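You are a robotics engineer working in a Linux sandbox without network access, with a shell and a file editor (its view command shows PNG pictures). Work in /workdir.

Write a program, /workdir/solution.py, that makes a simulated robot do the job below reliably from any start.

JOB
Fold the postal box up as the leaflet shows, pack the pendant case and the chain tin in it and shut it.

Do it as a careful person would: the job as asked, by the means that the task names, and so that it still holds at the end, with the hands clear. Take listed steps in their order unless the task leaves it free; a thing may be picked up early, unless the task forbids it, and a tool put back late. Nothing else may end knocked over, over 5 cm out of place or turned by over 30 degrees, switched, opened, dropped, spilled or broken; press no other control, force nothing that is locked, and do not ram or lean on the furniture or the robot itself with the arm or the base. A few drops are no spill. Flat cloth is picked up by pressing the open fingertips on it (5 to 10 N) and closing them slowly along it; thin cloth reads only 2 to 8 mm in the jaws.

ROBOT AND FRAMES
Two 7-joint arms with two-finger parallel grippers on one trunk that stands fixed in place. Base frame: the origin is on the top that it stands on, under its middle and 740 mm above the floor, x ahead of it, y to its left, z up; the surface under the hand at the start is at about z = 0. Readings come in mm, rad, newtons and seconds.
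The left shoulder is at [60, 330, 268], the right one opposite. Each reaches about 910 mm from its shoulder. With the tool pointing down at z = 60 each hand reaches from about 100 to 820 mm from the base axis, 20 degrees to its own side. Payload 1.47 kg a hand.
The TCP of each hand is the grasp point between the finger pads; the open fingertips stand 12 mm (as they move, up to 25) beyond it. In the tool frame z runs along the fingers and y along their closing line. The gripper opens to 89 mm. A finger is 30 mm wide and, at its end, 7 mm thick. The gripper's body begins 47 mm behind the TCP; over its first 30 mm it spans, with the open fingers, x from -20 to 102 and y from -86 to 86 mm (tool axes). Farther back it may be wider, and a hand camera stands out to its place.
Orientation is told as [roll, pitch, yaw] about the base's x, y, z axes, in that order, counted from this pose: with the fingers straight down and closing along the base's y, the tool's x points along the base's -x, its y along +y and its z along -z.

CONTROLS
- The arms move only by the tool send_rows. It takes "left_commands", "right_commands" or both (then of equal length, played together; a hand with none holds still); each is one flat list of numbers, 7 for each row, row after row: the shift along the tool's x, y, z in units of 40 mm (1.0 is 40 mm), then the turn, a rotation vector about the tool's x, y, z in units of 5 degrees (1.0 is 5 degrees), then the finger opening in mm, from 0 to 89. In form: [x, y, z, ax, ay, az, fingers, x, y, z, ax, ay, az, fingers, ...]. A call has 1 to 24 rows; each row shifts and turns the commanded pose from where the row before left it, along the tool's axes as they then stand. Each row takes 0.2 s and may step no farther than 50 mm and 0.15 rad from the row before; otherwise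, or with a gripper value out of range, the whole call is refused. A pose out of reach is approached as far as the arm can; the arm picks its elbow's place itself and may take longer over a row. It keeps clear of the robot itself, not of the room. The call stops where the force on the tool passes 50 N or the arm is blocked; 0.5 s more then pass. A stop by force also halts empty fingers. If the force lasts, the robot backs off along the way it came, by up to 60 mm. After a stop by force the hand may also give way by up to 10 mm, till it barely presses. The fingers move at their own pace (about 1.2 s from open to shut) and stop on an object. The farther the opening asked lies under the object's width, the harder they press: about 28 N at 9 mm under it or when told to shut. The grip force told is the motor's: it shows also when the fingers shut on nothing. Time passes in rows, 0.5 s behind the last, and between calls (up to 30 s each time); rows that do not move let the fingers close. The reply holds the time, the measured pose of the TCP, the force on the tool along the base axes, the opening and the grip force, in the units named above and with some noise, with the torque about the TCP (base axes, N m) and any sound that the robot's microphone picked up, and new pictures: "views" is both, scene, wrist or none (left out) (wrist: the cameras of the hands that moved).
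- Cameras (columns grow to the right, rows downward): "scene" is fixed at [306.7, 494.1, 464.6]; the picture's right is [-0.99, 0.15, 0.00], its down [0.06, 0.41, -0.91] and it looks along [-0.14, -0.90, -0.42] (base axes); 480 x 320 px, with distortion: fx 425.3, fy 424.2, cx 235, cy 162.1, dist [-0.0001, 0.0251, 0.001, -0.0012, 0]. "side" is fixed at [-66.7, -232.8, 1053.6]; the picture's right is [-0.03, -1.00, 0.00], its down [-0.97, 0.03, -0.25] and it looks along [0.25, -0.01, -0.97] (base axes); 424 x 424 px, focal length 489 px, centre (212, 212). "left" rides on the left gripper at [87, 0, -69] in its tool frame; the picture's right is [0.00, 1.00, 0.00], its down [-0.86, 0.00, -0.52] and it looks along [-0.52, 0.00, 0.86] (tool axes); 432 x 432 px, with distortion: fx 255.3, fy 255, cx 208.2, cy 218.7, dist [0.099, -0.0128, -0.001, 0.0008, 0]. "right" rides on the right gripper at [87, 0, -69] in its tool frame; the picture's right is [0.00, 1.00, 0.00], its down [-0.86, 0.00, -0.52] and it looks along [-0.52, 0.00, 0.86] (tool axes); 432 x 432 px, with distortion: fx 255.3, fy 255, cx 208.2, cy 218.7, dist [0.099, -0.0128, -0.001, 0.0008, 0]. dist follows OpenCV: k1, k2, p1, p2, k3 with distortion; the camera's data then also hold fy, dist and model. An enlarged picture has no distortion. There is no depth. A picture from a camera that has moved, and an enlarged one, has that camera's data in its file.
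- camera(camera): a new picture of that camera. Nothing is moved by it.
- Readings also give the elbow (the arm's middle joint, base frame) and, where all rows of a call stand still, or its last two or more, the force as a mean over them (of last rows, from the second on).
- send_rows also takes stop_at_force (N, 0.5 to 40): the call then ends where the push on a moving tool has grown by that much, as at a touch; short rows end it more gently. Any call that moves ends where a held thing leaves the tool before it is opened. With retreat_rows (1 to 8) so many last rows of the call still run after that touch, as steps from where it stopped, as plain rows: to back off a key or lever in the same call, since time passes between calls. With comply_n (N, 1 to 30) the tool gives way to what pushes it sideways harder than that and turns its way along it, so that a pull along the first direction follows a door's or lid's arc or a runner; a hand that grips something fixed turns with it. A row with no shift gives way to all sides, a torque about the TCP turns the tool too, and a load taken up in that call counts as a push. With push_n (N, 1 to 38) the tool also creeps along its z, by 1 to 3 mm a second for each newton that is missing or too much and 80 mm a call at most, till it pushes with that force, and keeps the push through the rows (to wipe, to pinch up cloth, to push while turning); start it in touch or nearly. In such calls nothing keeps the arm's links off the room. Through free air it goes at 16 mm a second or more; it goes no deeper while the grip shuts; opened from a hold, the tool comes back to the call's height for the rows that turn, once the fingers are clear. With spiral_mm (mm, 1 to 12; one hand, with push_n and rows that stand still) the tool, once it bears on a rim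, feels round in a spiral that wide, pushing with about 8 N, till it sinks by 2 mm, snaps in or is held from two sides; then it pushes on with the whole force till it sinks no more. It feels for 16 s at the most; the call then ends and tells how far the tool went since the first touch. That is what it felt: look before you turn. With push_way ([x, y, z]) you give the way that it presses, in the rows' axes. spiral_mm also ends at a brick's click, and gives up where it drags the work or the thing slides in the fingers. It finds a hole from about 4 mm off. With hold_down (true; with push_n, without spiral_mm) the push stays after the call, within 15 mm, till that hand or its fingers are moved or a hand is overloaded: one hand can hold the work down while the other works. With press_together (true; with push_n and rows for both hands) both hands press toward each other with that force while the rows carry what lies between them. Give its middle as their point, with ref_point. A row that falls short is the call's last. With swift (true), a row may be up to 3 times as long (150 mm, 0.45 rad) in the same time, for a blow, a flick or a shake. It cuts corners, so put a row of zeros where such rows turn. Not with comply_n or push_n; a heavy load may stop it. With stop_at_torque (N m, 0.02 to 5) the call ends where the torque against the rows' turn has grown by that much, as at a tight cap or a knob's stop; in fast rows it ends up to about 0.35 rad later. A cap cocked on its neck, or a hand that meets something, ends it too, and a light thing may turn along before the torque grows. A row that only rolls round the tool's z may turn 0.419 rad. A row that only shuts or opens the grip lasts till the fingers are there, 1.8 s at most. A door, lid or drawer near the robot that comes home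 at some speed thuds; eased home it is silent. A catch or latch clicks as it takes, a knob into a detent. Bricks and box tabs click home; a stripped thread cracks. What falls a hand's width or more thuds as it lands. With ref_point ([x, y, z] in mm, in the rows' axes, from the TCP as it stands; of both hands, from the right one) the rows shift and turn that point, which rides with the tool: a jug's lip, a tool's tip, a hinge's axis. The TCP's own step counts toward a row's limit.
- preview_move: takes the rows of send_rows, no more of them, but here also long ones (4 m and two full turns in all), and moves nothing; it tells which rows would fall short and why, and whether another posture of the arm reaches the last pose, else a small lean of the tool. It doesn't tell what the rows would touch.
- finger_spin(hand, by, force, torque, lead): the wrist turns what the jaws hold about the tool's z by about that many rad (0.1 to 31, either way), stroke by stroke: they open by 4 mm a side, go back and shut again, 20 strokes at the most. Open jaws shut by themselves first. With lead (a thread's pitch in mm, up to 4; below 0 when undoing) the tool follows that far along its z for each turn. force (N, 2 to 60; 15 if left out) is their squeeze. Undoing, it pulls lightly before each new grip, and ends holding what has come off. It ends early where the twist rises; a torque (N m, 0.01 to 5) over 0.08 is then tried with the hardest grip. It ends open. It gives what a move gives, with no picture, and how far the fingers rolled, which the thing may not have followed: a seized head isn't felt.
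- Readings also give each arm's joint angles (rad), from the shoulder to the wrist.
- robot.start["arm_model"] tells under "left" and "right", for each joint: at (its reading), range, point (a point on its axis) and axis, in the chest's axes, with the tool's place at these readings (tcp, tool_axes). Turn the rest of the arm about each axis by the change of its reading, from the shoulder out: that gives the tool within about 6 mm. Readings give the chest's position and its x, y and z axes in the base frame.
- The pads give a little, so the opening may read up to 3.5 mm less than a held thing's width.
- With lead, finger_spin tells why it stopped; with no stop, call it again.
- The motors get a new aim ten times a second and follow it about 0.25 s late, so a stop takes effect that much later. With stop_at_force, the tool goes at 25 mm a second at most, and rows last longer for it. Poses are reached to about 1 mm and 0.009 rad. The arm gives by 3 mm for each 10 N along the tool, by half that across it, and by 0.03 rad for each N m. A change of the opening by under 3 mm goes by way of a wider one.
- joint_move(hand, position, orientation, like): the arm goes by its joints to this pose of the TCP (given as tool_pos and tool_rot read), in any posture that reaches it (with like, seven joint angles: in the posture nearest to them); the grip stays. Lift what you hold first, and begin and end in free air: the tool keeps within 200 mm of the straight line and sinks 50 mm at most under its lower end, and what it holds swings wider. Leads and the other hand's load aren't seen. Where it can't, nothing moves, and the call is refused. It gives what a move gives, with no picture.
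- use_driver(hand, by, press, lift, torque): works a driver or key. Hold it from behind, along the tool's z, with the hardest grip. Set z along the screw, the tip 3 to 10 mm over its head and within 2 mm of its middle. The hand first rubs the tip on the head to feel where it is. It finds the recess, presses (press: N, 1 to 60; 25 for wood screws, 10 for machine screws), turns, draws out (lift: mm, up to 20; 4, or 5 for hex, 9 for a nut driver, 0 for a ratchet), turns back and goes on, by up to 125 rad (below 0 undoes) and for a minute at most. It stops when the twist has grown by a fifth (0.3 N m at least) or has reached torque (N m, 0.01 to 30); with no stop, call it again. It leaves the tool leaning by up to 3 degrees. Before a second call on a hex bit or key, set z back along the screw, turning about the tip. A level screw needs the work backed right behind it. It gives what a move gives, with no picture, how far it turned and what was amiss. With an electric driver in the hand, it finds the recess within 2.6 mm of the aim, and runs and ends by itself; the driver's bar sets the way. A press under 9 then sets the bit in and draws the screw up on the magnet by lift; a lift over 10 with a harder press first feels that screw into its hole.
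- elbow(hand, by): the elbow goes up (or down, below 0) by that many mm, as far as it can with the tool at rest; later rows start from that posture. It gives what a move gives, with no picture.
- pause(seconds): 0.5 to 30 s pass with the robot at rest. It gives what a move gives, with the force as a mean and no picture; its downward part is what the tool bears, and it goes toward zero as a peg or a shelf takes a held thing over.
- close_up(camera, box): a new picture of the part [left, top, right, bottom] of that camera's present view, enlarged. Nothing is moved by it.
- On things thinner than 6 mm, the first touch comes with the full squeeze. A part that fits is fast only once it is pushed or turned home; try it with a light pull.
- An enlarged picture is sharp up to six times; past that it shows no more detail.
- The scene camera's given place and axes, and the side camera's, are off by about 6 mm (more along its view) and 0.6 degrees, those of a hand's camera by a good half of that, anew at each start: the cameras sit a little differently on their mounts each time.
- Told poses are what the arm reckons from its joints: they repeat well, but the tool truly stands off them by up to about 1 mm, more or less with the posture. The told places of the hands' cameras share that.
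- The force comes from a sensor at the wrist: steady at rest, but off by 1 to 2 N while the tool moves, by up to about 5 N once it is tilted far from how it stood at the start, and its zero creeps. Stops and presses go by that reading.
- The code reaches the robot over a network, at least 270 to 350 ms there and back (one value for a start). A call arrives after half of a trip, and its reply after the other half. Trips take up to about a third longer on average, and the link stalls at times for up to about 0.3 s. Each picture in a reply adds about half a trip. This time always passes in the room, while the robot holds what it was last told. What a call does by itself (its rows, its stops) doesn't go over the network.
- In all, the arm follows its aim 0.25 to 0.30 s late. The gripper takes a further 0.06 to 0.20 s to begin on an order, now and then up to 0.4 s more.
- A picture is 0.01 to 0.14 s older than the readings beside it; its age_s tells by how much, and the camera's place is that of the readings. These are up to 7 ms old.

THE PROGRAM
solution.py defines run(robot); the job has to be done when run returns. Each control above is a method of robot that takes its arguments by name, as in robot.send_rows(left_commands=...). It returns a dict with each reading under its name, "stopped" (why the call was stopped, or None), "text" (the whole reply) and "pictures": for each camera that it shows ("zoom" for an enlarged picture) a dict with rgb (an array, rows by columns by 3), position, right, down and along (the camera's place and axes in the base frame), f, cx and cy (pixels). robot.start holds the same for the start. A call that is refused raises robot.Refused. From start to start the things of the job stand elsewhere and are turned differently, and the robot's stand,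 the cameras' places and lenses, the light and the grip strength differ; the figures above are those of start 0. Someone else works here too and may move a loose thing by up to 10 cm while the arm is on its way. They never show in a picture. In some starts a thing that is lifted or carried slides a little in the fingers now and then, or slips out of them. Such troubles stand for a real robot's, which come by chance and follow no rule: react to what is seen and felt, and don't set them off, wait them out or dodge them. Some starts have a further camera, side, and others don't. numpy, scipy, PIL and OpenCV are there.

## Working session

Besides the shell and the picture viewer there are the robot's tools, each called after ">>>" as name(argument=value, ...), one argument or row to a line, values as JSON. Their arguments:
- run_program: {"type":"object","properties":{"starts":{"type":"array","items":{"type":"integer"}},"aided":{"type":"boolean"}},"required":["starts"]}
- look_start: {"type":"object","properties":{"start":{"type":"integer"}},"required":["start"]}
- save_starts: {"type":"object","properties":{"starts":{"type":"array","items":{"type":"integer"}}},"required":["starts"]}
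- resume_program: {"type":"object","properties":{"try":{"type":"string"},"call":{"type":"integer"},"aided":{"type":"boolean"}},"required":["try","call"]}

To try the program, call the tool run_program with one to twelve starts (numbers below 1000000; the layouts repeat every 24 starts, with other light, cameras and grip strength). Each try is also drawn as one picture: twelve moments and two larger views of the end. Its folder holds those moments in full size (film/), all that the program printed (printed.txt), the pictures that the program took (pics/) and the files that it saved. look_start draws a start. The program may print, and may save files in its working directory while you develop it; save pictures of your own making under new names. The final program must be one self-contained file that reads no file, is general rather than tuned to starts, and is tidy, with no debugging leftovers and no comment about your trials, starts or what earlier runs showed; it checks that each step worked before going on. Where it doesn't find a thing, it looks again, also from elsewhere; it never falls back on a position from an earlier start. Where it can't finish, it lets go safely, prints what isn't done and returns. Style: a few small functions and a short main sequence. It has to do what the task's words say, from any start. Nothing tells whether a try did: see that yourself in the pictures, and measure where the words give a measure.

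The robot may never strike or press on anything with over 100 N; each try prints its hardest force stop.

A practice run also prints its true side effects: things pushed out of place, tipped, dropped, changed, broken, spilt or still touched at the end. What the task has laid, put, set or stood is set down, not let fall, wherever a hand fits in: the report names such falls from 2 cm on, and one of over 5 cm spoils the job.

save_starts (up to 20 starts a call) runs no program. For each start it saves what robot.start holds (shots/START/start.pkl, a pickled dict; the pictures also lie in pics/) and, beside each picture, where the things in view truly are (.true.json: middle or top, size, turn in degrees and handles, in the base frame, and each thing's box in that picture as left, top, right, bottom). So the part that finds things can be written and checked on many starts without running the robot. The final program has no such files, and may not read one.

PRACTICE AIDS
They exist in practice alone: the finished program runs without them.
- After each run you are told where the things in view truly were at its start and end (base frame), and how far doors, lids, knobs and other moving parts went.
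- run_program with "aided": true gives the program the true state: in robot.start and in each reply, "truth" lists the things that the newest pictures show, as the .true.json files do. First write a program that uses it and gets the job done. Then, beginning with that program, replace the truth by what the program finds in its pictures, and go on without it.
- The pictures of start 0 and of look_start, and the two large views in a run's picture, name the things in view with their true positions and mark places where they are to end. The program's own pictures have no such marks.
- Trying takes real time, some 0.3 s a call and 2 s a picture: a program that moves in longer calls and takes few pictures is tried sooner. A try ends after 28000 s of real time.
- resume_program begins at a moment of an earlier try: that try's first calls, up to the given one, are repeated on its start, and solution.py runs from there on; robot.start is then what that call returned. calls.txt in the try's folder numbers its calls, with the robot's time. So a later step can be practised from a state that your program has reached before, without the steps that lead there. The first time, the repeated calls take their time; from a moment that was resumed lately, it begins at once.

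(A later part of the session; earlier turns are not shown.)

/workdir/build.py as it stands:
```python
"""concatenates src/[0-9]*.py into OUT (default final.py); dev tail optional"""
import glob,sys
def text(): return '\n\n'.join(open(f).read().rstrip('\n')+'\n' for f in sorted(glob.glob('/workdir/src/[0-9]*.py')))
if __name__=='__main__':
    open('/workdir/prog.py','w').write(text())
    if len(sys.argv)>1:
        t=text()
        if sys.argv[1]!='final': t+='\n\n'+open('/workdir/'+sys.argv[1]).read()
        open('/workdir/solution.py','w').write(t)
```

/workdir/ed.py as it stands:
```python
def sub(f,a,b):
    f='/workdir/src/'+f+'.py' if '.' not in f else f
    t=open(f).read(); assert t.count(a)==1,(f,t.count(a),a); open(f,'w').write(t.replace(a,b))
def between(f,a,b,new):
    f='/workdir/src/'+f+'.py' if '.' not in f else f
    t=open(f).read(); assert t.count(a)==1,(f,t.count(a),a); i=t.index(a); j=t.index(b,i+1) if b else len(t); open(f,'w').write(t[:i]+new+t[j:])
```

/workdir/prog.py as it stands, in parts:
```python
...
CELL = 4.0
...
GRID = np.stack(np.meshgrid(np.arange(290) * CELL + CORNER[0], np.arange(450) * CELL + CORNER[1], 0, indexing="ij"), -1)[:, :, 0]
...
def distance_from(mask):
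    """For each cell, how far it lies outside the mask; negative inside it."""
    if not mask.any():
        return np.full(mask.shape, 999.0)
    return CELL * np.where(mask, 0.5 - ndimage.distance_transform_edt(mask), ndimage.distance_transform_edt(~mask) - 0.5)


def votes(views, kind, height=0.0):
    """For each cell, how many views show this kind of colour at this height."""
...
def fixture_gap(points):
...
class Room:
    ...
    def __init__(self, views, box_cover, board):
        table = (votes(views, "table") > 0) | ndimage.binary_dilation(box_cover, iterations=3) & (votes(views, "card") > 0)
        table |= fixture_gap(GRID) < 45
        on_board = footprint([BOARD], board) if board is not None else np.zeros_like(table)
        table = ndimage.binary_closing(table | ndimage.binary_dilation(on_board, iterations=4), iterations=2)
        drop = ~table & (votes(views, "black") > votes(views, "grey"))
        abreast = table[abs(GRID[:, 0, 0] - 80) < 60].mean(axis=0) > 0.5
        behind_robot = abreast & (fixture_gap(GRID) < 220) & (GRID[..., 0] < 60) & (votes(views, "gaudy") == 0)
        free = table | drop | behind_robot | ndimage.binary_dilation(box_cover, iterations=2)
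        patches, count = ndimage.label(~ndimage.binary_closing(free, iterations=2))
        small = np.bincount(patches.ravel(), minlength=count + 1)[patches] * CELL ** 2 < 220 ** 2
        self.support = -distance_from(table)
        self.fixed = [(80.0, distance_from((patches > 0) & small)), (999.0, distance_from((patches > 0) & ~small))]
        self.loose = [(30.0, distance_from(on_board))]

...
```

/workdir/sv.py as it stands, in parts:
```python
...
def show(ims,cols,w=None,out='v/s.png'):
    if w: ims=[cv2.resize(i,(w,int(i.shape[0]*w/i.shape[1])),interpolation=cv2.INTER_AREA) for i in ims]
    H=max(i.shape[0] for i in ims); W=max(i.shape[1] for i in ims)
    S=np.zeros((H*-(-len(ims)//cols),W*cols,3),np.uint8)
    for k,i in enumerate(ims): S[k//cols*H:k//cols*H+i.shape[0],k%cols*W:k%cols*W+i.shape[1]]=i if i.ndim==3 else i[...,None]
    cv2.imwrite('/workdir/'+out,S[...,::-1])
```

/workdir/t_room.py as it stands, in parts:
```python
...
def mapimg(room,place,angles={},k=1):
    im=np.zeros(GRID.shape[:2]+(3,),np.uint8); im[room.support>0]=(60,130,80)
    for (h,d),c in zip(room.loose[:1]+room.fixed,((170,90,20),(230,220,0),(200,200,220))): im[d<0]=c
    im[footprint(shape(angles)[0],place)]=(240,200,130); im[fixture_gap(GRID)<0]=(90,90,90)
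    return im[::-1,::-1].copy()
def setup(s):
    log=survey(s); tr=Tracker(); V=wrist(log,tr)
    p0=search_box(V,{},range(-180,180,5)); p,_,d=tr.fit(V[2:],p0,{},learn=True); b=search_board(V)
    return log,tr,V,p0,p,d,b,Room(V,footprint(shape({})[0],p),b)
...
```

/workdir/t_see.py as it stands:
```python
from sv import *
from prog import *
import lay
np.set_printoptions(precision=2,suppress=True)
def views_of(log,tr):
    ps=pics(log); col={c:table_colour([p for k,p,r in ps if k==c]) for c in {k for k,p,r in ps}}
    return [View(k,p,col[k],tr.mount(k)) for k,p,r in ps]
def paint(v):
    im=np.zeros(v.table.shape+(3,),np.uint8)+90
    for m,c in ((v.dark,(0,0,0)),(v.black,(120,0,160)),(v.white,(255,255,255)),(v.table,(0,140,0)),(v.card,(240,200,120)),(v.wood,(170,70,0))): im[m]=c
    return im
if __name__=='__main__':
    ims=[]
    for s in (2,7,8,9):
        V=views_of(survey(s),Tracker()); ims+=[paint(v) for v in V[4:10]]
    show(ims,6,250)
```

View /workdir/v/s.png

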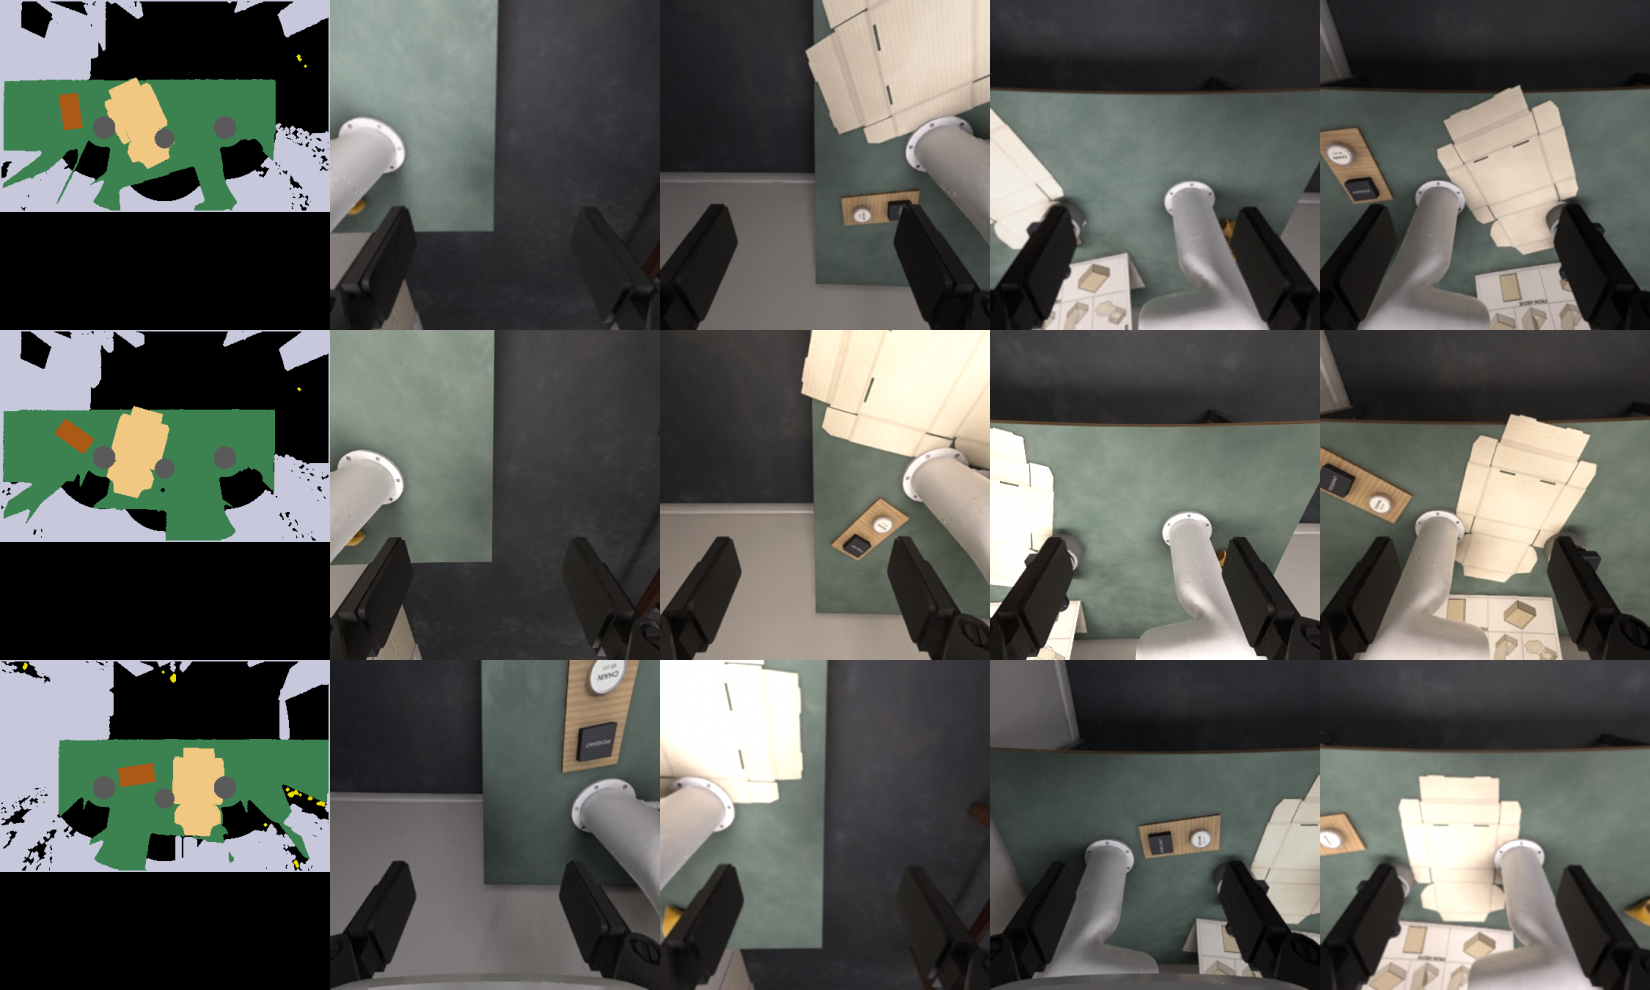

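```bash
cd /workdir; export OMP_NUM_THREADS=1 OPENBLAS_NUM_THREADS=1; python3 - <<'E'
from ed import *
between('4_room','''        abreast = table''','''        self.loose = [(30.0, distance_from(on_board))]''','''        abreast, x = table[abs(GRID[:, 0, 0] - 80) < 60].mean(axis=0) > 0.5, GRID[..., 0]
        beyond = abreast & (np.cumsum(table[::-1], axis=0)[::-1] == 0)
        drop |= beyond & (drop[beyond].mean() > 0.4)
        behind_robot = (fixture_gap(GRID) < 140) & (-150 < x) & (x < 60) & (votes(views, "gaudy") == 0)
        free = table | drop | behind_robot | ndimage.binary_dilation(box_cover, iterations=2)
        patches, count = ndimage.label(~ndimage.binary_closing(free, iterations=2))
        large = (patches > 0) & (np.bincount(patches.ravel(), minlength=count + 1)[patches] * CELL ** 2 > 220 ** 2)
        self.support = -distance_from(table)
        self.fixed = [(80.0, distance_from((patches > 0) & ~large)), (280.0, distance_from(large)),
                      (999.0, distance_from(large & ~(abreast & (x < 60))))]
''')
sub('t_room.py','((170,90,20),(230,220,0),(200,200,220))','((170,90,20),(230,220,0),(120,120,220),(200,200,220))')
E
python3 build.py tail.py; cat > t_m2.py <<'E'
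from t_room import *
from multiprocessing import Pool
def one(s):
    log,tr,V,p0,p,d,b,room=setup(s); im=mapimg(room,p); cv2.putText(im,str(s),(5,25),0,1,(255,0,0),2); return im
with Pool(2) as P: show(P.map(one,range(24)),6,280)
E
python3 t_m2.py
```

```text
(no output)
```

View /workdir/v/s.png

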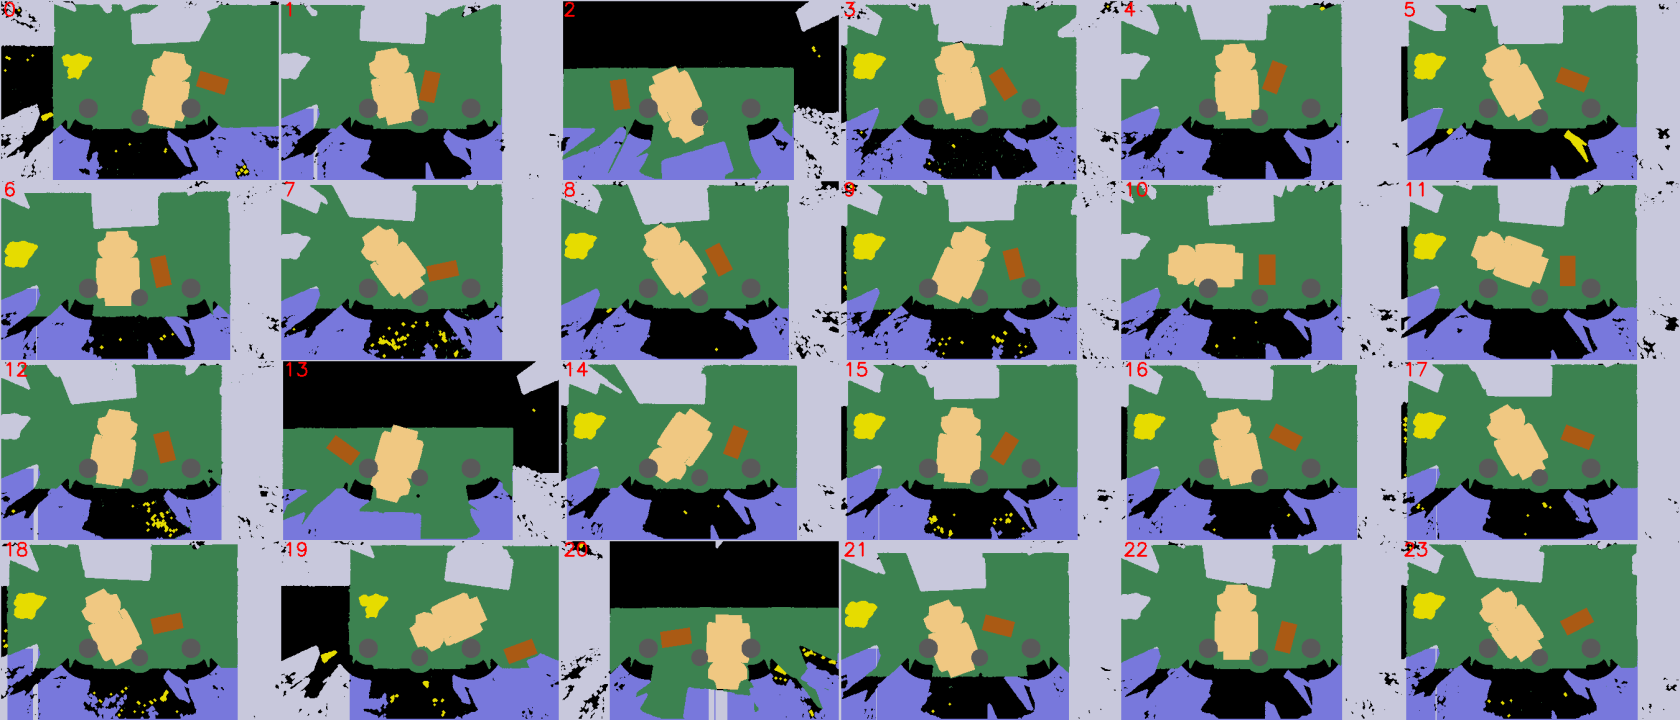

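```bash
cd /workdir; export OMP_NUM_THREADS=1 OPENBLAS_NUM_THREADS=1; cp prog.py /tmp/prog_bak.py; (nice python3 t_plan.py 2 13 20 12 21 > v/plan.txt 2>&1 &)
```

```text
(no output)
```

>>> run_program(
  starts=[1,3,7,14,17,19],
  aided=true,
)

```text
start 1: the program ran to its end; ended at 942 s after 491 calls; force stops 0; side effects: none; picture: runs/036_start1/film.png
truly, at the start (base frame, mm): postal box middle [145.0, 158.0, 2.0], turned -79.0 degrees; pendant case middle [245.0, -72.0, 19.0], turned -101.0 degrees; postal box inside top [147.0, 159.0, 3.0], turned -79.0 degrees; chain tin middle [153.0, -55.0, 18.0], turned -101.0 degrees; postal box leaflet middle [581.0, 172.0, 133.0], turned -93.0 degrees; postal box right lid wing middle [353.0, 96.0, 2.0], turned to 0.0 degrees (shut 90.0, open 0.0); postal box lid flap middle [417.0, 211.0, 2.0], turned to 0.0 degrees (shut 90.0, open 0.0); postal box left lid wing middle [315.0, 294.0, 2.0], turned to 0.0 degrees (shut 90.0, open 0.0); postal box lid middle [331.0, 194.0, 2.0], turned to 0.0 degrees (shut 90.0, open 0.0); postal box right back ear middle [261.0, 67.0, 2.0], turned to 0.0 degrees (shut 90.0, open 0.0); postal box left back ear middle [219.0, 287.0, 2.0], turned to 0.0 degrees (shut 90.0, open 0.0); postal box back wall middle [241.0, 177.0, 2.0], turned to -0.0 degrees (shut 90.0, open 0.0); order board middle [199.0, -64.0, 5.0], turned -101.0 degrees
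truly, at the end (base frame, mm): postal box middle [314.0, 105.0, 2.0], turned 3.0 degrees; pendant case middle [349.0, 109.0, 13.0], turned 3.0 degrees; postal box inside top [314.0, 106.0, 3.0], turned 3.0 degrees; chain tin middle [276.0, 102.0, 12.0], turned -97.0 degrees; postal box lid middle [313.0, 112.0, 52.0], turned to 92.8 degrees (shut 90.0, open 0.0); postal box wall top middle [317.0, 36.0, 52.0], turned to 94.0 degrees (shut 90.0, open 0.0); postal box lid flap middle [317.0, 45.0, 31.0], turned to 86.9 degrees (shut 90.0, open 0.0); postal box left lid wing middle [234.0, 105.0, 33.0], turned to 96.2 degrees (shut 90.0, open 0.0); postal box inner wall middle [317.0, 40.0, 27.0], turned to 85.2 degrees (shut 90.0, open 0.0); postal box front wall middle [317.0, 33.0, 27.0], turned to 89.5 degrees (shut 90.0, open 0.0); postal box right lid wing middle [396.0, 113.0, 33.0], turned to 88.0 degrees (shut 90.0, open 0.0); postal box back wall middle [310.0, 177.0, 27.0], turned to 87.5 degrees (shut 90.0, open 0.0); postal box left side middle [227.0, 101.0, 27.0], turned to 89.9 degrees (shut 90.0, open 0.0); postal box left front ear middle [260.0, 34.0, 27.0], turned to 89.6 degrees (shut 90.0, open 0.0); postal box left back ear middle [253.0, 170.0, 27.0], turned to 89.5 degrees (shut 90.0, open 0.0); postal box right front ear middle [374.0, 39.0, 27.0], turned to 89.6 degrees (shut 90.0, open 0.0)
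truly, parts that move: postal box right lid wing turns from 90 (shut) to 0 (open) degrees: 0 at the start, 0 to 169.1 on the way, 88 at the end; postal box lid flap turns from 90 (shut) to 0 (open) degrees: 0 at the start, 0 to 103.7 on the way, 86.9 at the end; postal box left lid wing turns from 90 (shut) to 0 (open) degrees: 0 at the start, 0 to 171 on the way, 96.2 at the end; postal box lid turns from 90 (shut) to 0 (open) degrees: 0 at the start, -8.4 to 92.8 on the way, 92.8 at the end; postal box right back ear turns from 90 (shut) to 0 (open) degrees: 0 at the start, -54.6 to 167.1 on the way, 89.5 at the end; postal box left back ear turns from 90 (shut) to 0 (open) degrees: 0 at the start, -60.5 to 166.9 on the way, 89.5 at the end; postal box back wall turns from 90 (shut) to 0 (open) degrees: -0 at the start, -0.7 to 90.5 on the way, 87.5 at the end; postal box left side turns from 90 (shut) to 0 (open) degrees: -0 at the start, -0 to 155.3 on the way, 89.9 at the end

start 3: the program ran to its end; ended at 999 s after 527 calls; force stops 2, the hardest at 59 N; side effects: none; picture: runs/036_start3/film.png
truly, at the start (base frame, mm): postal box middle [176.0, 117.0, 2.0], turned -77.0 degrees; pendant case middle [174.0, -179.0, 19.0], turned 121.0 degrees; postal box inside top [178.0, 117.0, 3.0], turned -77.0 degrees; chain tin middle [255.0, -130.0, 18.0], turned 121.0 degrees; postal box leaflet middle [573.0, 54.0, 133.0], turned -94.0 degrees; postal box lid flap middle [446.0, 178.0, 2.0], turned to 0.0 degrees (shut 90.0, open 0.0); postal box lid middle [361.0, 158.0, 2.0], turned to 0.0 degrees (shut 90.0, open 0.0); postal box left lid wing middle [342.0, 258.0, 2.0], turned to 0.0 degrees (shut 90.0, open 0.0); postal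 box right lid wing middle [386.0, 60.0, 2.0], turned to 0.0 degrees (shut 90.0, open 0.0); postal box back wall middle [271.0, 138.0, 2.0], turned to -0.0 degrees (shut 90.0, open 0.0); order board middle [215.0, -154.0, 5.0], turned 121.0 degrees; postal box left back ear middle [246.0, 247.0, 2.0], turned to 0.0 degrees (shut 90.0, open 0.0); postal box right back ear middle [295.0, 29.0, 2.0], turned to 0.0 degrees (shut 90.0, open 0.0); postal box right side middle [201.0, 8.0, 2.0], turned to -0.0 degrees (shut 90.0, open 0.0); postal box left side middle [151.0, 226.0, 2.0], turned to -0.0 degrees (shut 90.0, open 0.0); postal box right front ear middle [105.0, -14.0, 2.0], turned to -0.0 degrees (shut 90.0, open 0.0)
truly, at the end (base frame, mm): postal box middle [329.0, 49.0, 2.0], turned 2.0 degrees; pendant case middle [374.0, 55.0, 13.0], turned -84.0 degrees; postal box inside top [329.0, 51.0, 3.0], turned 2.0 degrees; chain tin middle [284.0, 60.0, 12.0], turned 102.0 degrees; postal box wall top middle [331.0, -19.0, 52.0], turned to 92.5 degrees (shut 90.0, open 0.0); postal box front wall middle [331.0, -22.0, 27.0], turned to 89.5 degrees (shut 90.0, open 0.0); postal box inner wall middle [331.0, -15.0, 27.0], turned to 86.7 degrees (shut 90.0, open 0.0); postal box left front ear middle [274.0, -21.0, 27.0], turned to 89.6 degrees (shut 90.0, open 0.0); postal box right front ear middle [389.0, -17.0, 27.0], turned to 89.6 degrees (shut 90.0, open 0.0); order board middle [215.0, -154.0, 5.0], turned 121.0 degrees; postal box left side middle [243.0, 47.0, 27.0], turned to 89.6 degrees (shut 90.0, open 0.0); postal box right side middle [416.0, 52.0, 27.0], turned to 89.5 degrees (shut 90.0, open 0.0); postal box left back ear middle [269.0, 118.0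, 27.0], turned to 84.5 degrees (shut 90.0, open 0.0); postal box right back ear middle [385.0, 121.0, 27.0], turned to 86.9 degrees (shut 90.0, open 0.0); postal box leaflet middle [573.0, 54.0, 133.0], turned -94.0 degrees; postal box left lid wing middle [245.0, 188.0, 87.0], turned to 94.9 degrees (shut 90.0, open 0.0)
truly, parts that move: postal box lid flap turns from 90 (shut) to 0 (open) degrees: 0 at the start, 0 to 89.3 on the way, 44 at the end; postal box lid turns from 90 (shut) to 0 (open) degrees: 0 at the start, -10.2 to 67.2 on the way, 38.9 at the end; postal box left lid wing turns from 90 (shut) to 0 (open) degrees: 0 at the start, 0 to 168.1 on the way, 94.9 at the end; postal box right lid wing turns from 90 (shut) to 0 (open) degrees: 0 at the start, 0 to 171.2 on the way, 84.7 at the end; postal box back wall turns from 90 (shut) to 0 (open) degrees: -0 at the start, -0.7 to 80.6 on the way, 18.8 at the end; postal box left back ear turns from 90 (shut) to 0 (open) degrees: 0 at the start, -65.8 to 163 on the way, 84.5 at the end; postal box right back ear turns from 90 (shut) to 0 (open) degrees: 0 at the start, -54.7 to 168.2 on the way, 86.9 at the end; postal box right side turns from 90 (shut) to 0 (open) degrees: -0 at the start, -0 to 153.6 on the way, 89.5 at the end
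anew: stopped in row 6 (left hand): the force on the tool passed its limit at 59 N (the readings are from after the stop); the commanded pose is now the measured one
anew: the back wall is not folded far enough
anew: stopped in row 6 (left hand): the force on the tool passed its limit at 55 N (the readings are from after the stop); the commanded pose is now the measured one
giving up, dev limit; not done: lid, lid's edge

start 7: the program ran to its end; ended at 860 s after 456 calls; force stops 0; side effects: none; picture: runs/036_start7/film.png
truly, at the start (base frame, mm): postal box middle [186.0, 140.0, 2.0], turned -54.0 degrees; pendant case middle [184.0, -195.0, 19.0], turned -168.0 degrees; postal box inside top [188.0, 141.0, 3.0], turned -54.0 degrees; chain tin middle [163.0, -103.0, 18.0], turned -168.0 degrees; postal box leaflet middle [601.0, 235.0, 133.0], turned -94.0 degrees; postal box lid flap middle [409.0, 304.0, 2.0], turned to 0.0 degrees (shut 90.0, open 0.0); postal box right lid wing middle [401.0, 173.0, 2.0], turned to 0.0 degrees (shut 90.0, open 0.0); postal box lid middle [338.0, 252.0, 2.0], turned to 0.0 degrees (shut 90.0, open 0.0); postal box left lid wing middle [281.0, 335.0, 2.0], turned to 0.0 degrees (shut 90.0, open 0.0); postal box right back ear middle [331.0, 107.0, 2.0], turned to 0.0 degrees (shut 90.0, open 0.0); postal box right side middle [253.0, 49.0, 2.0], turned to -0.0 degrees (shut 90.0, open 0.0); postal box back wall middle [264.0, 197.0, 2.0], turned to -0.0 degrees (shut 90.0, open 0.0); order board middle [173.0, -149.0, 5.0], turned -168.0 degrees; postal box right front ear middle [174.0, -8.0, 2.0], turned to -0.0 degrees (shut 90.0, open 0.0); postal box left back ear middle [197.0, 287.0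, 2.0], turned to 0.0 degrees (shut 90.0, open 0.0)
truly, at the end (base frame, mm): postal box middle [334.0, 29.0, 2.0], turned -173.0 degrees; pendant case middle [290.0, 21.0, 13.0], turned -83.0 degrees; postal box inside top [334.0, 28.0, 3.0], turned -173.0 degrees; chain tin middle [370.0, 34.0, 12.0], turned 85.0 degrees; postal box wall top middle [326.0, 97.0, 52.0], turned to 94.1 degrees (shut 90.0, open 0.0); postal box lid middle [335.0, 22.0, 52.0], turned to 92.6 degrees (shut 90.0, open 0.0); postal box lid flap middle [327.0, 89.0, 31.0], turned to 87.0 degrees (shut 90.0, open 0.0); postal box front wall middle [325.0, 101.0, 27.0], turned to 89.5 degrees (shut 90.0, open 0.0); postal box inner wall middle [326.0, 94.0, 27.0], turned to 85.1 degrees (shut 90.0, open 0.0); postal box left front ear middle [382.0, 104.0, 27.0], turned to 89.6 degrees (shut 90.0, open 0.0); postal box right front ear middle [269.0, 90.0, 27.0], turned to 89.6 degrees (shut 90.0, open 0.0); postal box right lid wing middle [255.0, 16.0, 33.0], turned to 96.3 degrees (shut 90.0, open 0.0); postal box left lid wing middle [416.0, 35.0, 33.0], turned to 89.7 degrees (shut 90.0, open 0.0); postal box left side middle [420.0, 40.0, 27.0], turned to 89.9 degrees (shut 90.0, open 0.0); postal box right side middle [248.0, 19.0, 27.0], turned to 89.9 degrees (shut 90.0, open 0.0); postal box back wall middle [343.0, -43.0, 27.0], turned to 87.5 degrees (shut 90.0, open 0.0)
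truly, parts that move: postal box lid flap turns from 90 (shut) to 0 (open) degrees: 0 at the start, 0 to 103.2 on the way, 87 at the end; postal box right lid wing turns from 90 (shut) to 0 (open) degrees: 0 at the start, 0 to 171.4 on the way, 96.3 at the end; postal box lid turns from 90 (shut) to 0 (open) degrees: 0 at the start, -13.4 to 92.6 on the way, 92.6 at the end; postal box left lid wing turns from 90 (shut) to 0 (open) degrees: 0 at the start, 0 to 172 on the way, 89.7 at the end; postal box right back ear turns from 90 (shut) to 0 (open) degrees: 0 at the start, -61.5 to 167.2 on the way, 89.5 at the end; postal box right side turns from 90 (shut) to 0 (open) degrees: -0 at the start, -0 to 155.6 on the way, 89.9 at the end; postal box back wall turns from 90 (shut) to 0 (open) degrees: -0 at the start, -0.2 to 90.5 on the way, 87.5 at the end; postal box right front ear turns from 90 (shut) to 0 (open) degrees: -0 at the start, -61.6 to 167.5 on the way, 89.6 at the end
anew: the lid is not folded far enough

start 14: the program ran to its end; ended at 974 s after 488 calls; force stops 0; side effects: none; picture: runs/036_start14/film.png
truly, at the start (base frame, mm): postal box middle [248.0, 96.0, 2.0], turned 56.0 degrees; pendant case middle [271.0, -249.0, 19.0], turned -110.0 degrees; postal box inside top [247.0, 97.0, 3.0], turned 56.0 degrees; chain tin middle [183.0, -217.0, 18.0], turned -110.0 degrees; postal box leaflet middle [570.0, 175.0, 133.0], turned -91.0 degrees; postal box inner wall middle [376.0, 9.0, 2.0], turned to -0.0 degrees (shut 90.0, open 0.0); postal box wall top middle [353.0, 25.0, 2.0], turned to -0.0 degrees (shut 90.0, open 0.0); postal box front wall middle [329.0, 41.0, 2.0], turned to -0.0 degrees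 (shut 90.0, open 0.0); postal box right front ear middle [392.0, 134.0, 2.0], turned to -0.0 degrees (shut 90.0, open 0.0); order board middle [227.0, -233.0, 5.0], turned -110.0 degrees; postal box left front ear middle [266.0, -51.0, 2.0], turned to -0.0 degrees (shut 90.0, open 0.0); postal box right side middle [312.0, 189.0, 2.0], turned to -0.0 degrees (shut 90.0, open 0.0); postal box left side middle [185.0, 4.0, 2.0], turned to -0.0 degrees (shut 90.0, open 0.0); postal box back wall middle [168.0, 151.0, 2.0], turned to -0.0 degrees (shut 90.0, open 0.0); postal box right back ear middle [231.0, 243.0, 2.0], turned to 0.0 degrees (shut 90.0, open 0.0)
truly, at the end (base frame, mm): postal box middle [305.0, 86.0, 2.0], turned -1.0 degrees; pendant case middle [343.0, 84.0, 13.0], turned -1.0 degrees; postal box inside top [305.0, 88.0, 3.0], turned -1.0 degrees; chain tin middle [271.0, 86.0, 12.0], turned -81.0 degrees; postal box wall top middle [305.0, 18.0, 52.0], turned to 93.3 degrees (shut 90.0, open 0.0); postal box lid middle [305.0, 93.0, 52.0], turned to 92.8 degrees (shut 90.0, open 0.0); postal box lid flap middle [305.0, 26.0, 31.0], turned to 86.6 degrees (shut 90.0, open 0.0); postal box front wall middle [304.0, 14.0, 27.0], turned to 89.5 degrees (shut 90.0, open 0.0); postal box inner wall middle [305.0, 21.0, 27.0], turned to 86.2 degrees (shut 90.0, open 0.0); postal box right front ear middle [362.0, 17.0, 27.0], turned to 89.6 degrees (shut 90.0, open 0.0); postal box left front ear middle [247.0, 18.0, 27.0], turned to 89.6 degrees (shut 90.0, open 0.0); postal box left lid wing middle [225.0, 91.0, 33.0], turned to 94.8 degrees (shut 90.0, open 0.0); postal box right lid wing middle [387.0, 90.0, 33.0], turned to 90.1 degrees (shut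 90.0, open 0.0); postal box right side middle [392.0, 85.0, 27.0], turned to 89.7 degrees (shut 90.0, open 0.0); postal box left side middle [219.0, 87.0, 27.0], turned to 89.7 degrees (shut 90.0, open 0.0); postal box back wall middle [306.0, 159.0, 27.0], turned to 87.5 degrees (shut 90.0, open 0.0)
truly, parts that move: postal box inner wall turns from 90 (shut) to 0 (open) degrees: -0 at the start, -1.2 to 108.1 on the way, 86.2 at the end; postal box wall top turns from 90 (shut) to 0 (open) degrees: -0 at the start, -0.8 to 95.8 on the way, 93.3 at the end; postal box front wall turns from 90 (shut) to 0 (open) degrees: -0 at the start, -0 to 90.5 on the way, 89.5 at the end; postal box right front ear turns from 90 (shut) to 0 (open) degrees: -0 at the start, -60.7 to 162.5 on the way, 89.6 at the end; postal box left front ear turns from 90 (shut) to 0 (open) degrees: -0 at the start, -57.5 to 164.6 on the way, 89.6 at the end; postal box right side turns from 90 (shut) to 0 (open) degrees: -0 at the start, -0 to 155.3 on the way, 89.7 at the end; postal box left side turns from 90 (shut) to 0 (open) degrees: -0 at the start, -0 to 154.4 on the way, 89.7 at the end; postal box back wall turns from 90 (shut) to 0 (open) degrees: -0 at the start, -0.5 to 90.5 on the way, 87.5 at the end
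anew: the flap is not folded far enough

start 17: the program ran to its end; ended at 934 s after 469 calls; force stops 0; side effects: none; picture: runs/036_start17/film.png
truly, at the start (base frame, mm): postal box middle [178.0, 119.0, 2.0], turned -61.0 degrees; pendant case middle [279.0, -198.0, 19.0], turned -21.0 degrees; postal box inside top [180.0, 120.0, 3.0], turned -61.0 degrees; chain tin middle [246.0, -286.0, 18.0], turned -21.0 degrees; postal box right lid wing middle [395.0, 124.0, 2.0], turned to 0.0 degrees (shut 90.0, open 0.0); postal box right back ear middle [317.0, 68.0, 2.0], turned to 0.0 degrees (shut 90.0, open 0.0); postal box leaflet middle [617.0, 131.0, 133.0], turned -90.0 degrees; order board middle [262.0, -242.0, 5.0], turned -21.0 degrees; postal box lid middle [344.0, 211.0, 2.0], turned to 0.0 degrees (shut 90.0, open 0.0); postal box back wall middle [263.0, 167.0, 2.0], turned to -0.0 degrees (shut 90.0, open 0.0); postal box right side middle [232.0, 21.0, 2.0], turned to -0.0 degrees (shut 90.0, open 0.0); postal box lid flap middle [420.0, 254.0, 2.0], turned to 0.0 degrees (shut 90.0, open 0.0); postal box left lid wing middle [297.0, 301.0, 2.0], turned to 0.0 degrees (shut 90.0, open 0.0); postal box left back ear middle [208.0, 264.0, 2.0], turned to 0.0 degrees (shut 90.0, open 0.0); postal box right front ear middle [147.0, -26.0, 2.0], turned to -0.0 degrees (shut 90.0, open 0.0); postal box front wall middle [93.0, 72.0, 2.0], turned to -0.0 degrees (shut 90.0, open 0.0)
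truly, at the end (base frame, mm): postal box middle [376.0, 193.0, 2.0], turned 13.0 degrees; pendant case middle [413.0, 204.0, 13.0], turned -77.0 degrees; postal box inside top [376.0, 195.0, 3.0], turned 13.0 degrees; chain tin middle [341.0, 186.0, 12.0], turned 82.0 degrees; postal box wall top middle [391.0, 126.0, 52.0], turned to 94.4 degrees (shut 90.0, open 0.0); postal box lid middle [374.0, 200.0, 52.0], turned to 92.7 degrees (shut 90.0, open 0.0); postal box lid flap middle [389.0, 134.0, 31.0], turned to 86.9 degrees (shut 90.0, open 0.0); postal box front wall middle [392.0, 123.0, 27.0], turned to 89.5 degrees (shut 90.0, open 0.0); postal box inner wall middle [390.0, 130.0, 27.0], turned to 84.8 degrees (shut 90.0, open 0.0); postal box right front ear middle [447.0, 139.0, 27.0], turned to 89.6 degrees (shut 90.0, open 0.0); postal box left front ear middle [335.0, 114.0, 27.0], turned to 89.6 degrees (shut 90.0, open 0.0); postal box right lid wing middle [453.0, 215.0, 33.0], turned to 95.0 degrees (shut 90.0, open 0.0); postal box left lid wing middle [295.0, 179.0, 33.0], turned to 89.7 degrees (shut 90.0, open 0.0); postal box right side middle [460.0, 212.0, 27.0], turned to 90.2 degrees (shut 90.0, open 0.0); postal box left side middle [291.0, 174.0, 27.0], turned to 89.8 degrees (shut 90.0, open 0.0); order board middle [262.0, -242.0, 5.0], turned -21.0 degrees
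truly, parts that move: postal box right lid wing turns from 90 (shut) to 0 (open) degrees: 0 at the start, 0 to 168.6 on the way, 95 at the end; postal box right back ear turns from 90 (shut) to 0 (open) degrees: 0 at the start, -59.5 to 166.1 on the way, 89.5 at the end; postal box lid turns from 90 (shut) to 0 (open) degrees: 0 at the start, -9.9 to 92.7 on the way, 92.7 at the end; postal box back wall turns from 90 (shut) to 0 (open) degrees: -0 at the start, -0.5 to 90.5 on the way, 87.5 at the end; postal box right side turns from 90 (shut) to 0 (open) degrees: -0 at the start, -0 to 155 on the way, 90.2 at the end; postal box lid flap turns from 90 (shut) to 0 (open) degrees: 0 at the start, 0 to 103.7 on the way, 86.9 at the end; postal box left lid wing turns from 90 (shut) to 0 (open) degrees: 0 at the start, 0 to 167.9 on the way, 89.7 at the end; postal box left back ear turns from 90 (shut) to 0 (open) degrees: 0 at the start, -57.2 to 161.9 on the way, 89.4 at the end

start 19: the program ran to its end; ended at 955 s after 482 calls; force stops 0; side effects: none; picture: runs/036_start19/film.png
truly, at the start (base frame, mm): postal box middle [247.0, -236.0, 2.0], turned 24.0 degrees; pendant case middle [55.0, -698.0, 19.0], turned -161.0 degrees; postal box inside top [247.0, -235.0, 3.0], turned 24.0 degrees; chain tin middle [25.0, -609.0, 18.0], turned -161.0 degrees; postal box right back ear middle [311.0, -103.0, 2.0], turned to 0.0 degrees (shut 90.0, open 0.0); postal box right side middle [350.0, -192.0, 2.0], turned to -0.0 degrees (shut 90.0, open 0.0); postal box right lid wing middle [263.0, -20.0, 2.0], turned to 0.0 degrees (shut 90.0, open 0.0); order board middle [40.0, -654.0, 5.0], turned -161.0 degrees; postal box right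 front ear middle [389.0, -281.0, 2.0], turned to -0.0 degrees (shut 90.0, open 0.0); postal box back wall middle [209.0, -147.0, 2.0], turned to -0.0 degrees (shut 90.0, open 0.0); postal box lid middle [172.0, -63.0, 2.0], turned to 0.0 degrees (shut 90.0, open 0.0); postal box leaflet middle [561.0, -379.0, 133.0], turned -98.0 degrees; postal box lid flap middle [137.0, 17.0, 2.0], turned to 0.0 degrees (shut 90.0, open 0.0); postal box front wall middle [286.0, -326.0, 2.0], turned to -0.0 degrees (shut 90.0, open 0.0); postal box wall top middle [298.0, -352.0, 2.0], turned to -0.0 degrees (shut 90.0, open 0.0); polishing cloth middle [336.0, 296.0, 17.0], its own corners [[271.0, 356.0, 12.0], [249.0, 283.0, 10.0], [399.0, 276.0, 1.0], [387.0, 393.0, 1.0]], 25% lying open
truly, at the end (base frame, mm): postal box middle [323.0, -131.0, 2.0], turned 171.0 degrees; pendant case middle [288.0, -128.0, 13.0], turned 167.0 degrees; postal box inside top [323.0, -133.0, 3.0], turned 171.0 degrees; postal box wall top middle [334.0, -64.0, 52.0], turned to 92.4 degrees (shut 90.0, open 0.0); postal box lid middle [322.0, -139.0, 52.0], turned to 92.6 degrees (shut 90.0, open 0.0); postal box lid flap middle [332.0, -72.0, 31.0], turned to 87.0 degrees (shut 90.0, open 0.0); postal box inner wall middle [333.0, -68.0, 27.0], turned to 86.8 degrees (shut 90.0, open 0.0); postal box front wall middle [334.0, -60.0, 27.0], turned to 89.4 degrees (shut 90.0, open 0.0); postal box right front ear middle [277.0, -55.0, 27.0], turned to 89.6 degrees (shut 90.0, open 0.0); postal box left lid wing middle [402.0, -148.0, 33.0], turned to 94.2 degrees (shut 90.0, open 0.0); postal box right lid wing middle [241.0, -123.0, 33.0], turned to 89.3 degrees (shut 90.0, open 0.0); postal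 box left side middle [409.0, -145.0, 27.0], turned to 89.5 degrees (shut 90.0, open 0.0); postal box right side middle [237.0, -118.0, 27.0], turned to 89.6 degrees (shut 90.0, open 0.0); postal box back wall middle [312.0, -203.0, 27.0], turned to 87.5 degrees (shut 90.0, open 0.0); postal box left back ear middle [370.0, -208.0, 27.0], turned to 89.4 degrees (shut 90.0, open 0.0); postal box right back ear middle [255.0, -190.0, 27.0], turned to 89.4 degrees (shut 90.0, open 0.0)
truly, parts that move: postal box right back ear turns from 90 (shut) to 0 (open) degrees: 0 at the start, -64.3 to 163.9 on the way, 89.4 at the end; postal box right side turns from 90 (shut) to 0 (open) degrees: -0 at the start, -0 to 156.5 on the way, 89.6 at the end; postal box right lid wing turns from 90 (shut) to 0 (open) degrees: 0 at the start, 0 to 172 on the way, 89.3 at the end; postal box right front ear turns from 90 (shut) to 0 (open) degrees: -0 at the start, -64.3 to 164.3 on the way, 89.6 at the end; postal box back wall turns from 90 (shut) to 0 (open) degrees: -0 at the start, -0.2 to 90.5 on the way, 87.5 at the end; postal box lid turns from 90 (shut) to 0 (open) degrees: 0 at the start, -8.7 to 92.6 on the way, 92.6 at the end; postal box lid flap turns from 90 (shut) to 0 (open) degrees: 0 at the start, 0 to 105 on the way, 87 at the end; postal box front wall turns from 90 (shut) to 0 (open) degrees: -0 at the start, -0 to 90.5 on the way, 89.4 at the end
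```

```bash
cd /workdir; ls; cat v/plan.txt; wc -l src/*.py; cat lg.sh
```

```text
__pycache__
build.py
carve.pkl
carve.py
carve2.py
comp.py
dry.py
dry2.py
ed.py
g.py
geo.py
lay.py
lg.sh
lib0.py
ortho.py
ov.py
pics
pl.py
prog.py
proto19.py
rec.py
resume.txt
runs
shots
solution.py
sph.py
src
start0
sv.py
t_blk.py
t_d2.py
t_d3.py
t_dbg.py
t_hold.py
t_i.py
t_i2.py
t_l.py
t_m2.py
t_map.py
t_plan.py
t_room.py
t_see.py
t_survey.py
t_v.py
tail.py
tools.py
v
2 62 s 
   drag[('r', 5)]->[176. 127. 114.] m14 c302 (1+11s) ls:r26 
   shift[('r', 7)]->[276.   7. 452.] m14 c562 (2+11s) rs:l21 lbe:l34 rbe:r29 rfe:r27 lfe:l26 
   shift[('r', 5)]->[216.  87. 804.] m14 c447 (3+4s) fw:r26 iw:r23 flap:l15 
   shift[('r', 15)]->[ 196. -133. 1059.] m14 c706 (4+9s) lw:r30 rw:r27 bw:r24 
   shift[('l', 8)]->[ 196.  -53. 1367.] m9 c581 (3+1s) lid:l12 le:l33
13 69 s 
   drag[('r', 14)]->[255.   6.  75.] m14 c514 (1+14s) rs:l22 ls:r22 rbe:r29 
   shift[('r', 3)]->[275.   6.  90.] m14 c343 (3+11s) lbe:l33 lfe:l27 rfe:r26 
   shift[('l', 7)]->[ 195. -114.   90.] m14 c512 (3+5s) fw:l20 iw:l18 flap:r20 
   shift[('r', 12)]->[255.  46. 173.] m14 c581 (4+10s) rw:l24 lw:r20 bw:r20 
   shift[('r', 12)]->[175.  66. 255.] m9 c730 (4+1s) lid:r9 le:l31
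12 12 s STUCK ['right side', 'left side']
21 23 s 
   drag[('l', 35)]->[218. 456. -71.] m14 c964 (0+2s) ls:l22 STUCK ['right side']
20 60 s 
   drag[('l', 9), ('l', 18)]->[297. -94.  89.] m14 c1091 (1+6s) rs:l26 ls:r15 rfe:r26 rbe:r19 
   shift[('r', 13)]->[ 277. -334.  164.] m14 c959 (2+5s) lfe:l28 lbe:r27 fw:l35 iw:l24 
   shift[('l', 13), ('r', 12)]->[ 237. -334.  351.] m14 c1222 (3+22s) flap:l43 lw:l26 rw:r25 
   shift[('r', 9)]->[ 217. -174.  696.] m14 c516 (1+4s) bw:r28 
   shift[('r', 11)]->[ 237. -374.  704.] m9 c545 (2+0s) lid:l14 
   shift[('r', 4)]->[ 257. -434.  719.] m14 c337 (4+1s) le:r31
  189 src/1_arm.py
   77 src/2_box.py
  168 src/3_see.py
  152 src/4_room.py
  378 src/5_steps.py
  239 src/6_plan.py
  160 src/7_drive.py
   95 src/8_route.py
  306 src/9_job.py
 1764 total
# lg.sh RUN [from to]: summary or detail
if [ -z "$2" ]; then grep -v '^#[0-9]* t[0-9]*    ' runs/$1/log.txt | grep -v SNAP | awk '!(/LOOK/ && !/=/ && / ok /)' | sed -e 's/array//g' -e 's/agree//' -e "s/[{}']//g" -e 's/  */ /g' | cut -c1-${W:-190}
else awk -v a=$2 -v b=$3 '{n=substr($1,2)+0} n>=a && n<=b' runs/$1/log.txt | sed -e 's/  */ /g' -e 's/\[ /[/g' | cut -c1-${W:-190}; fi
```

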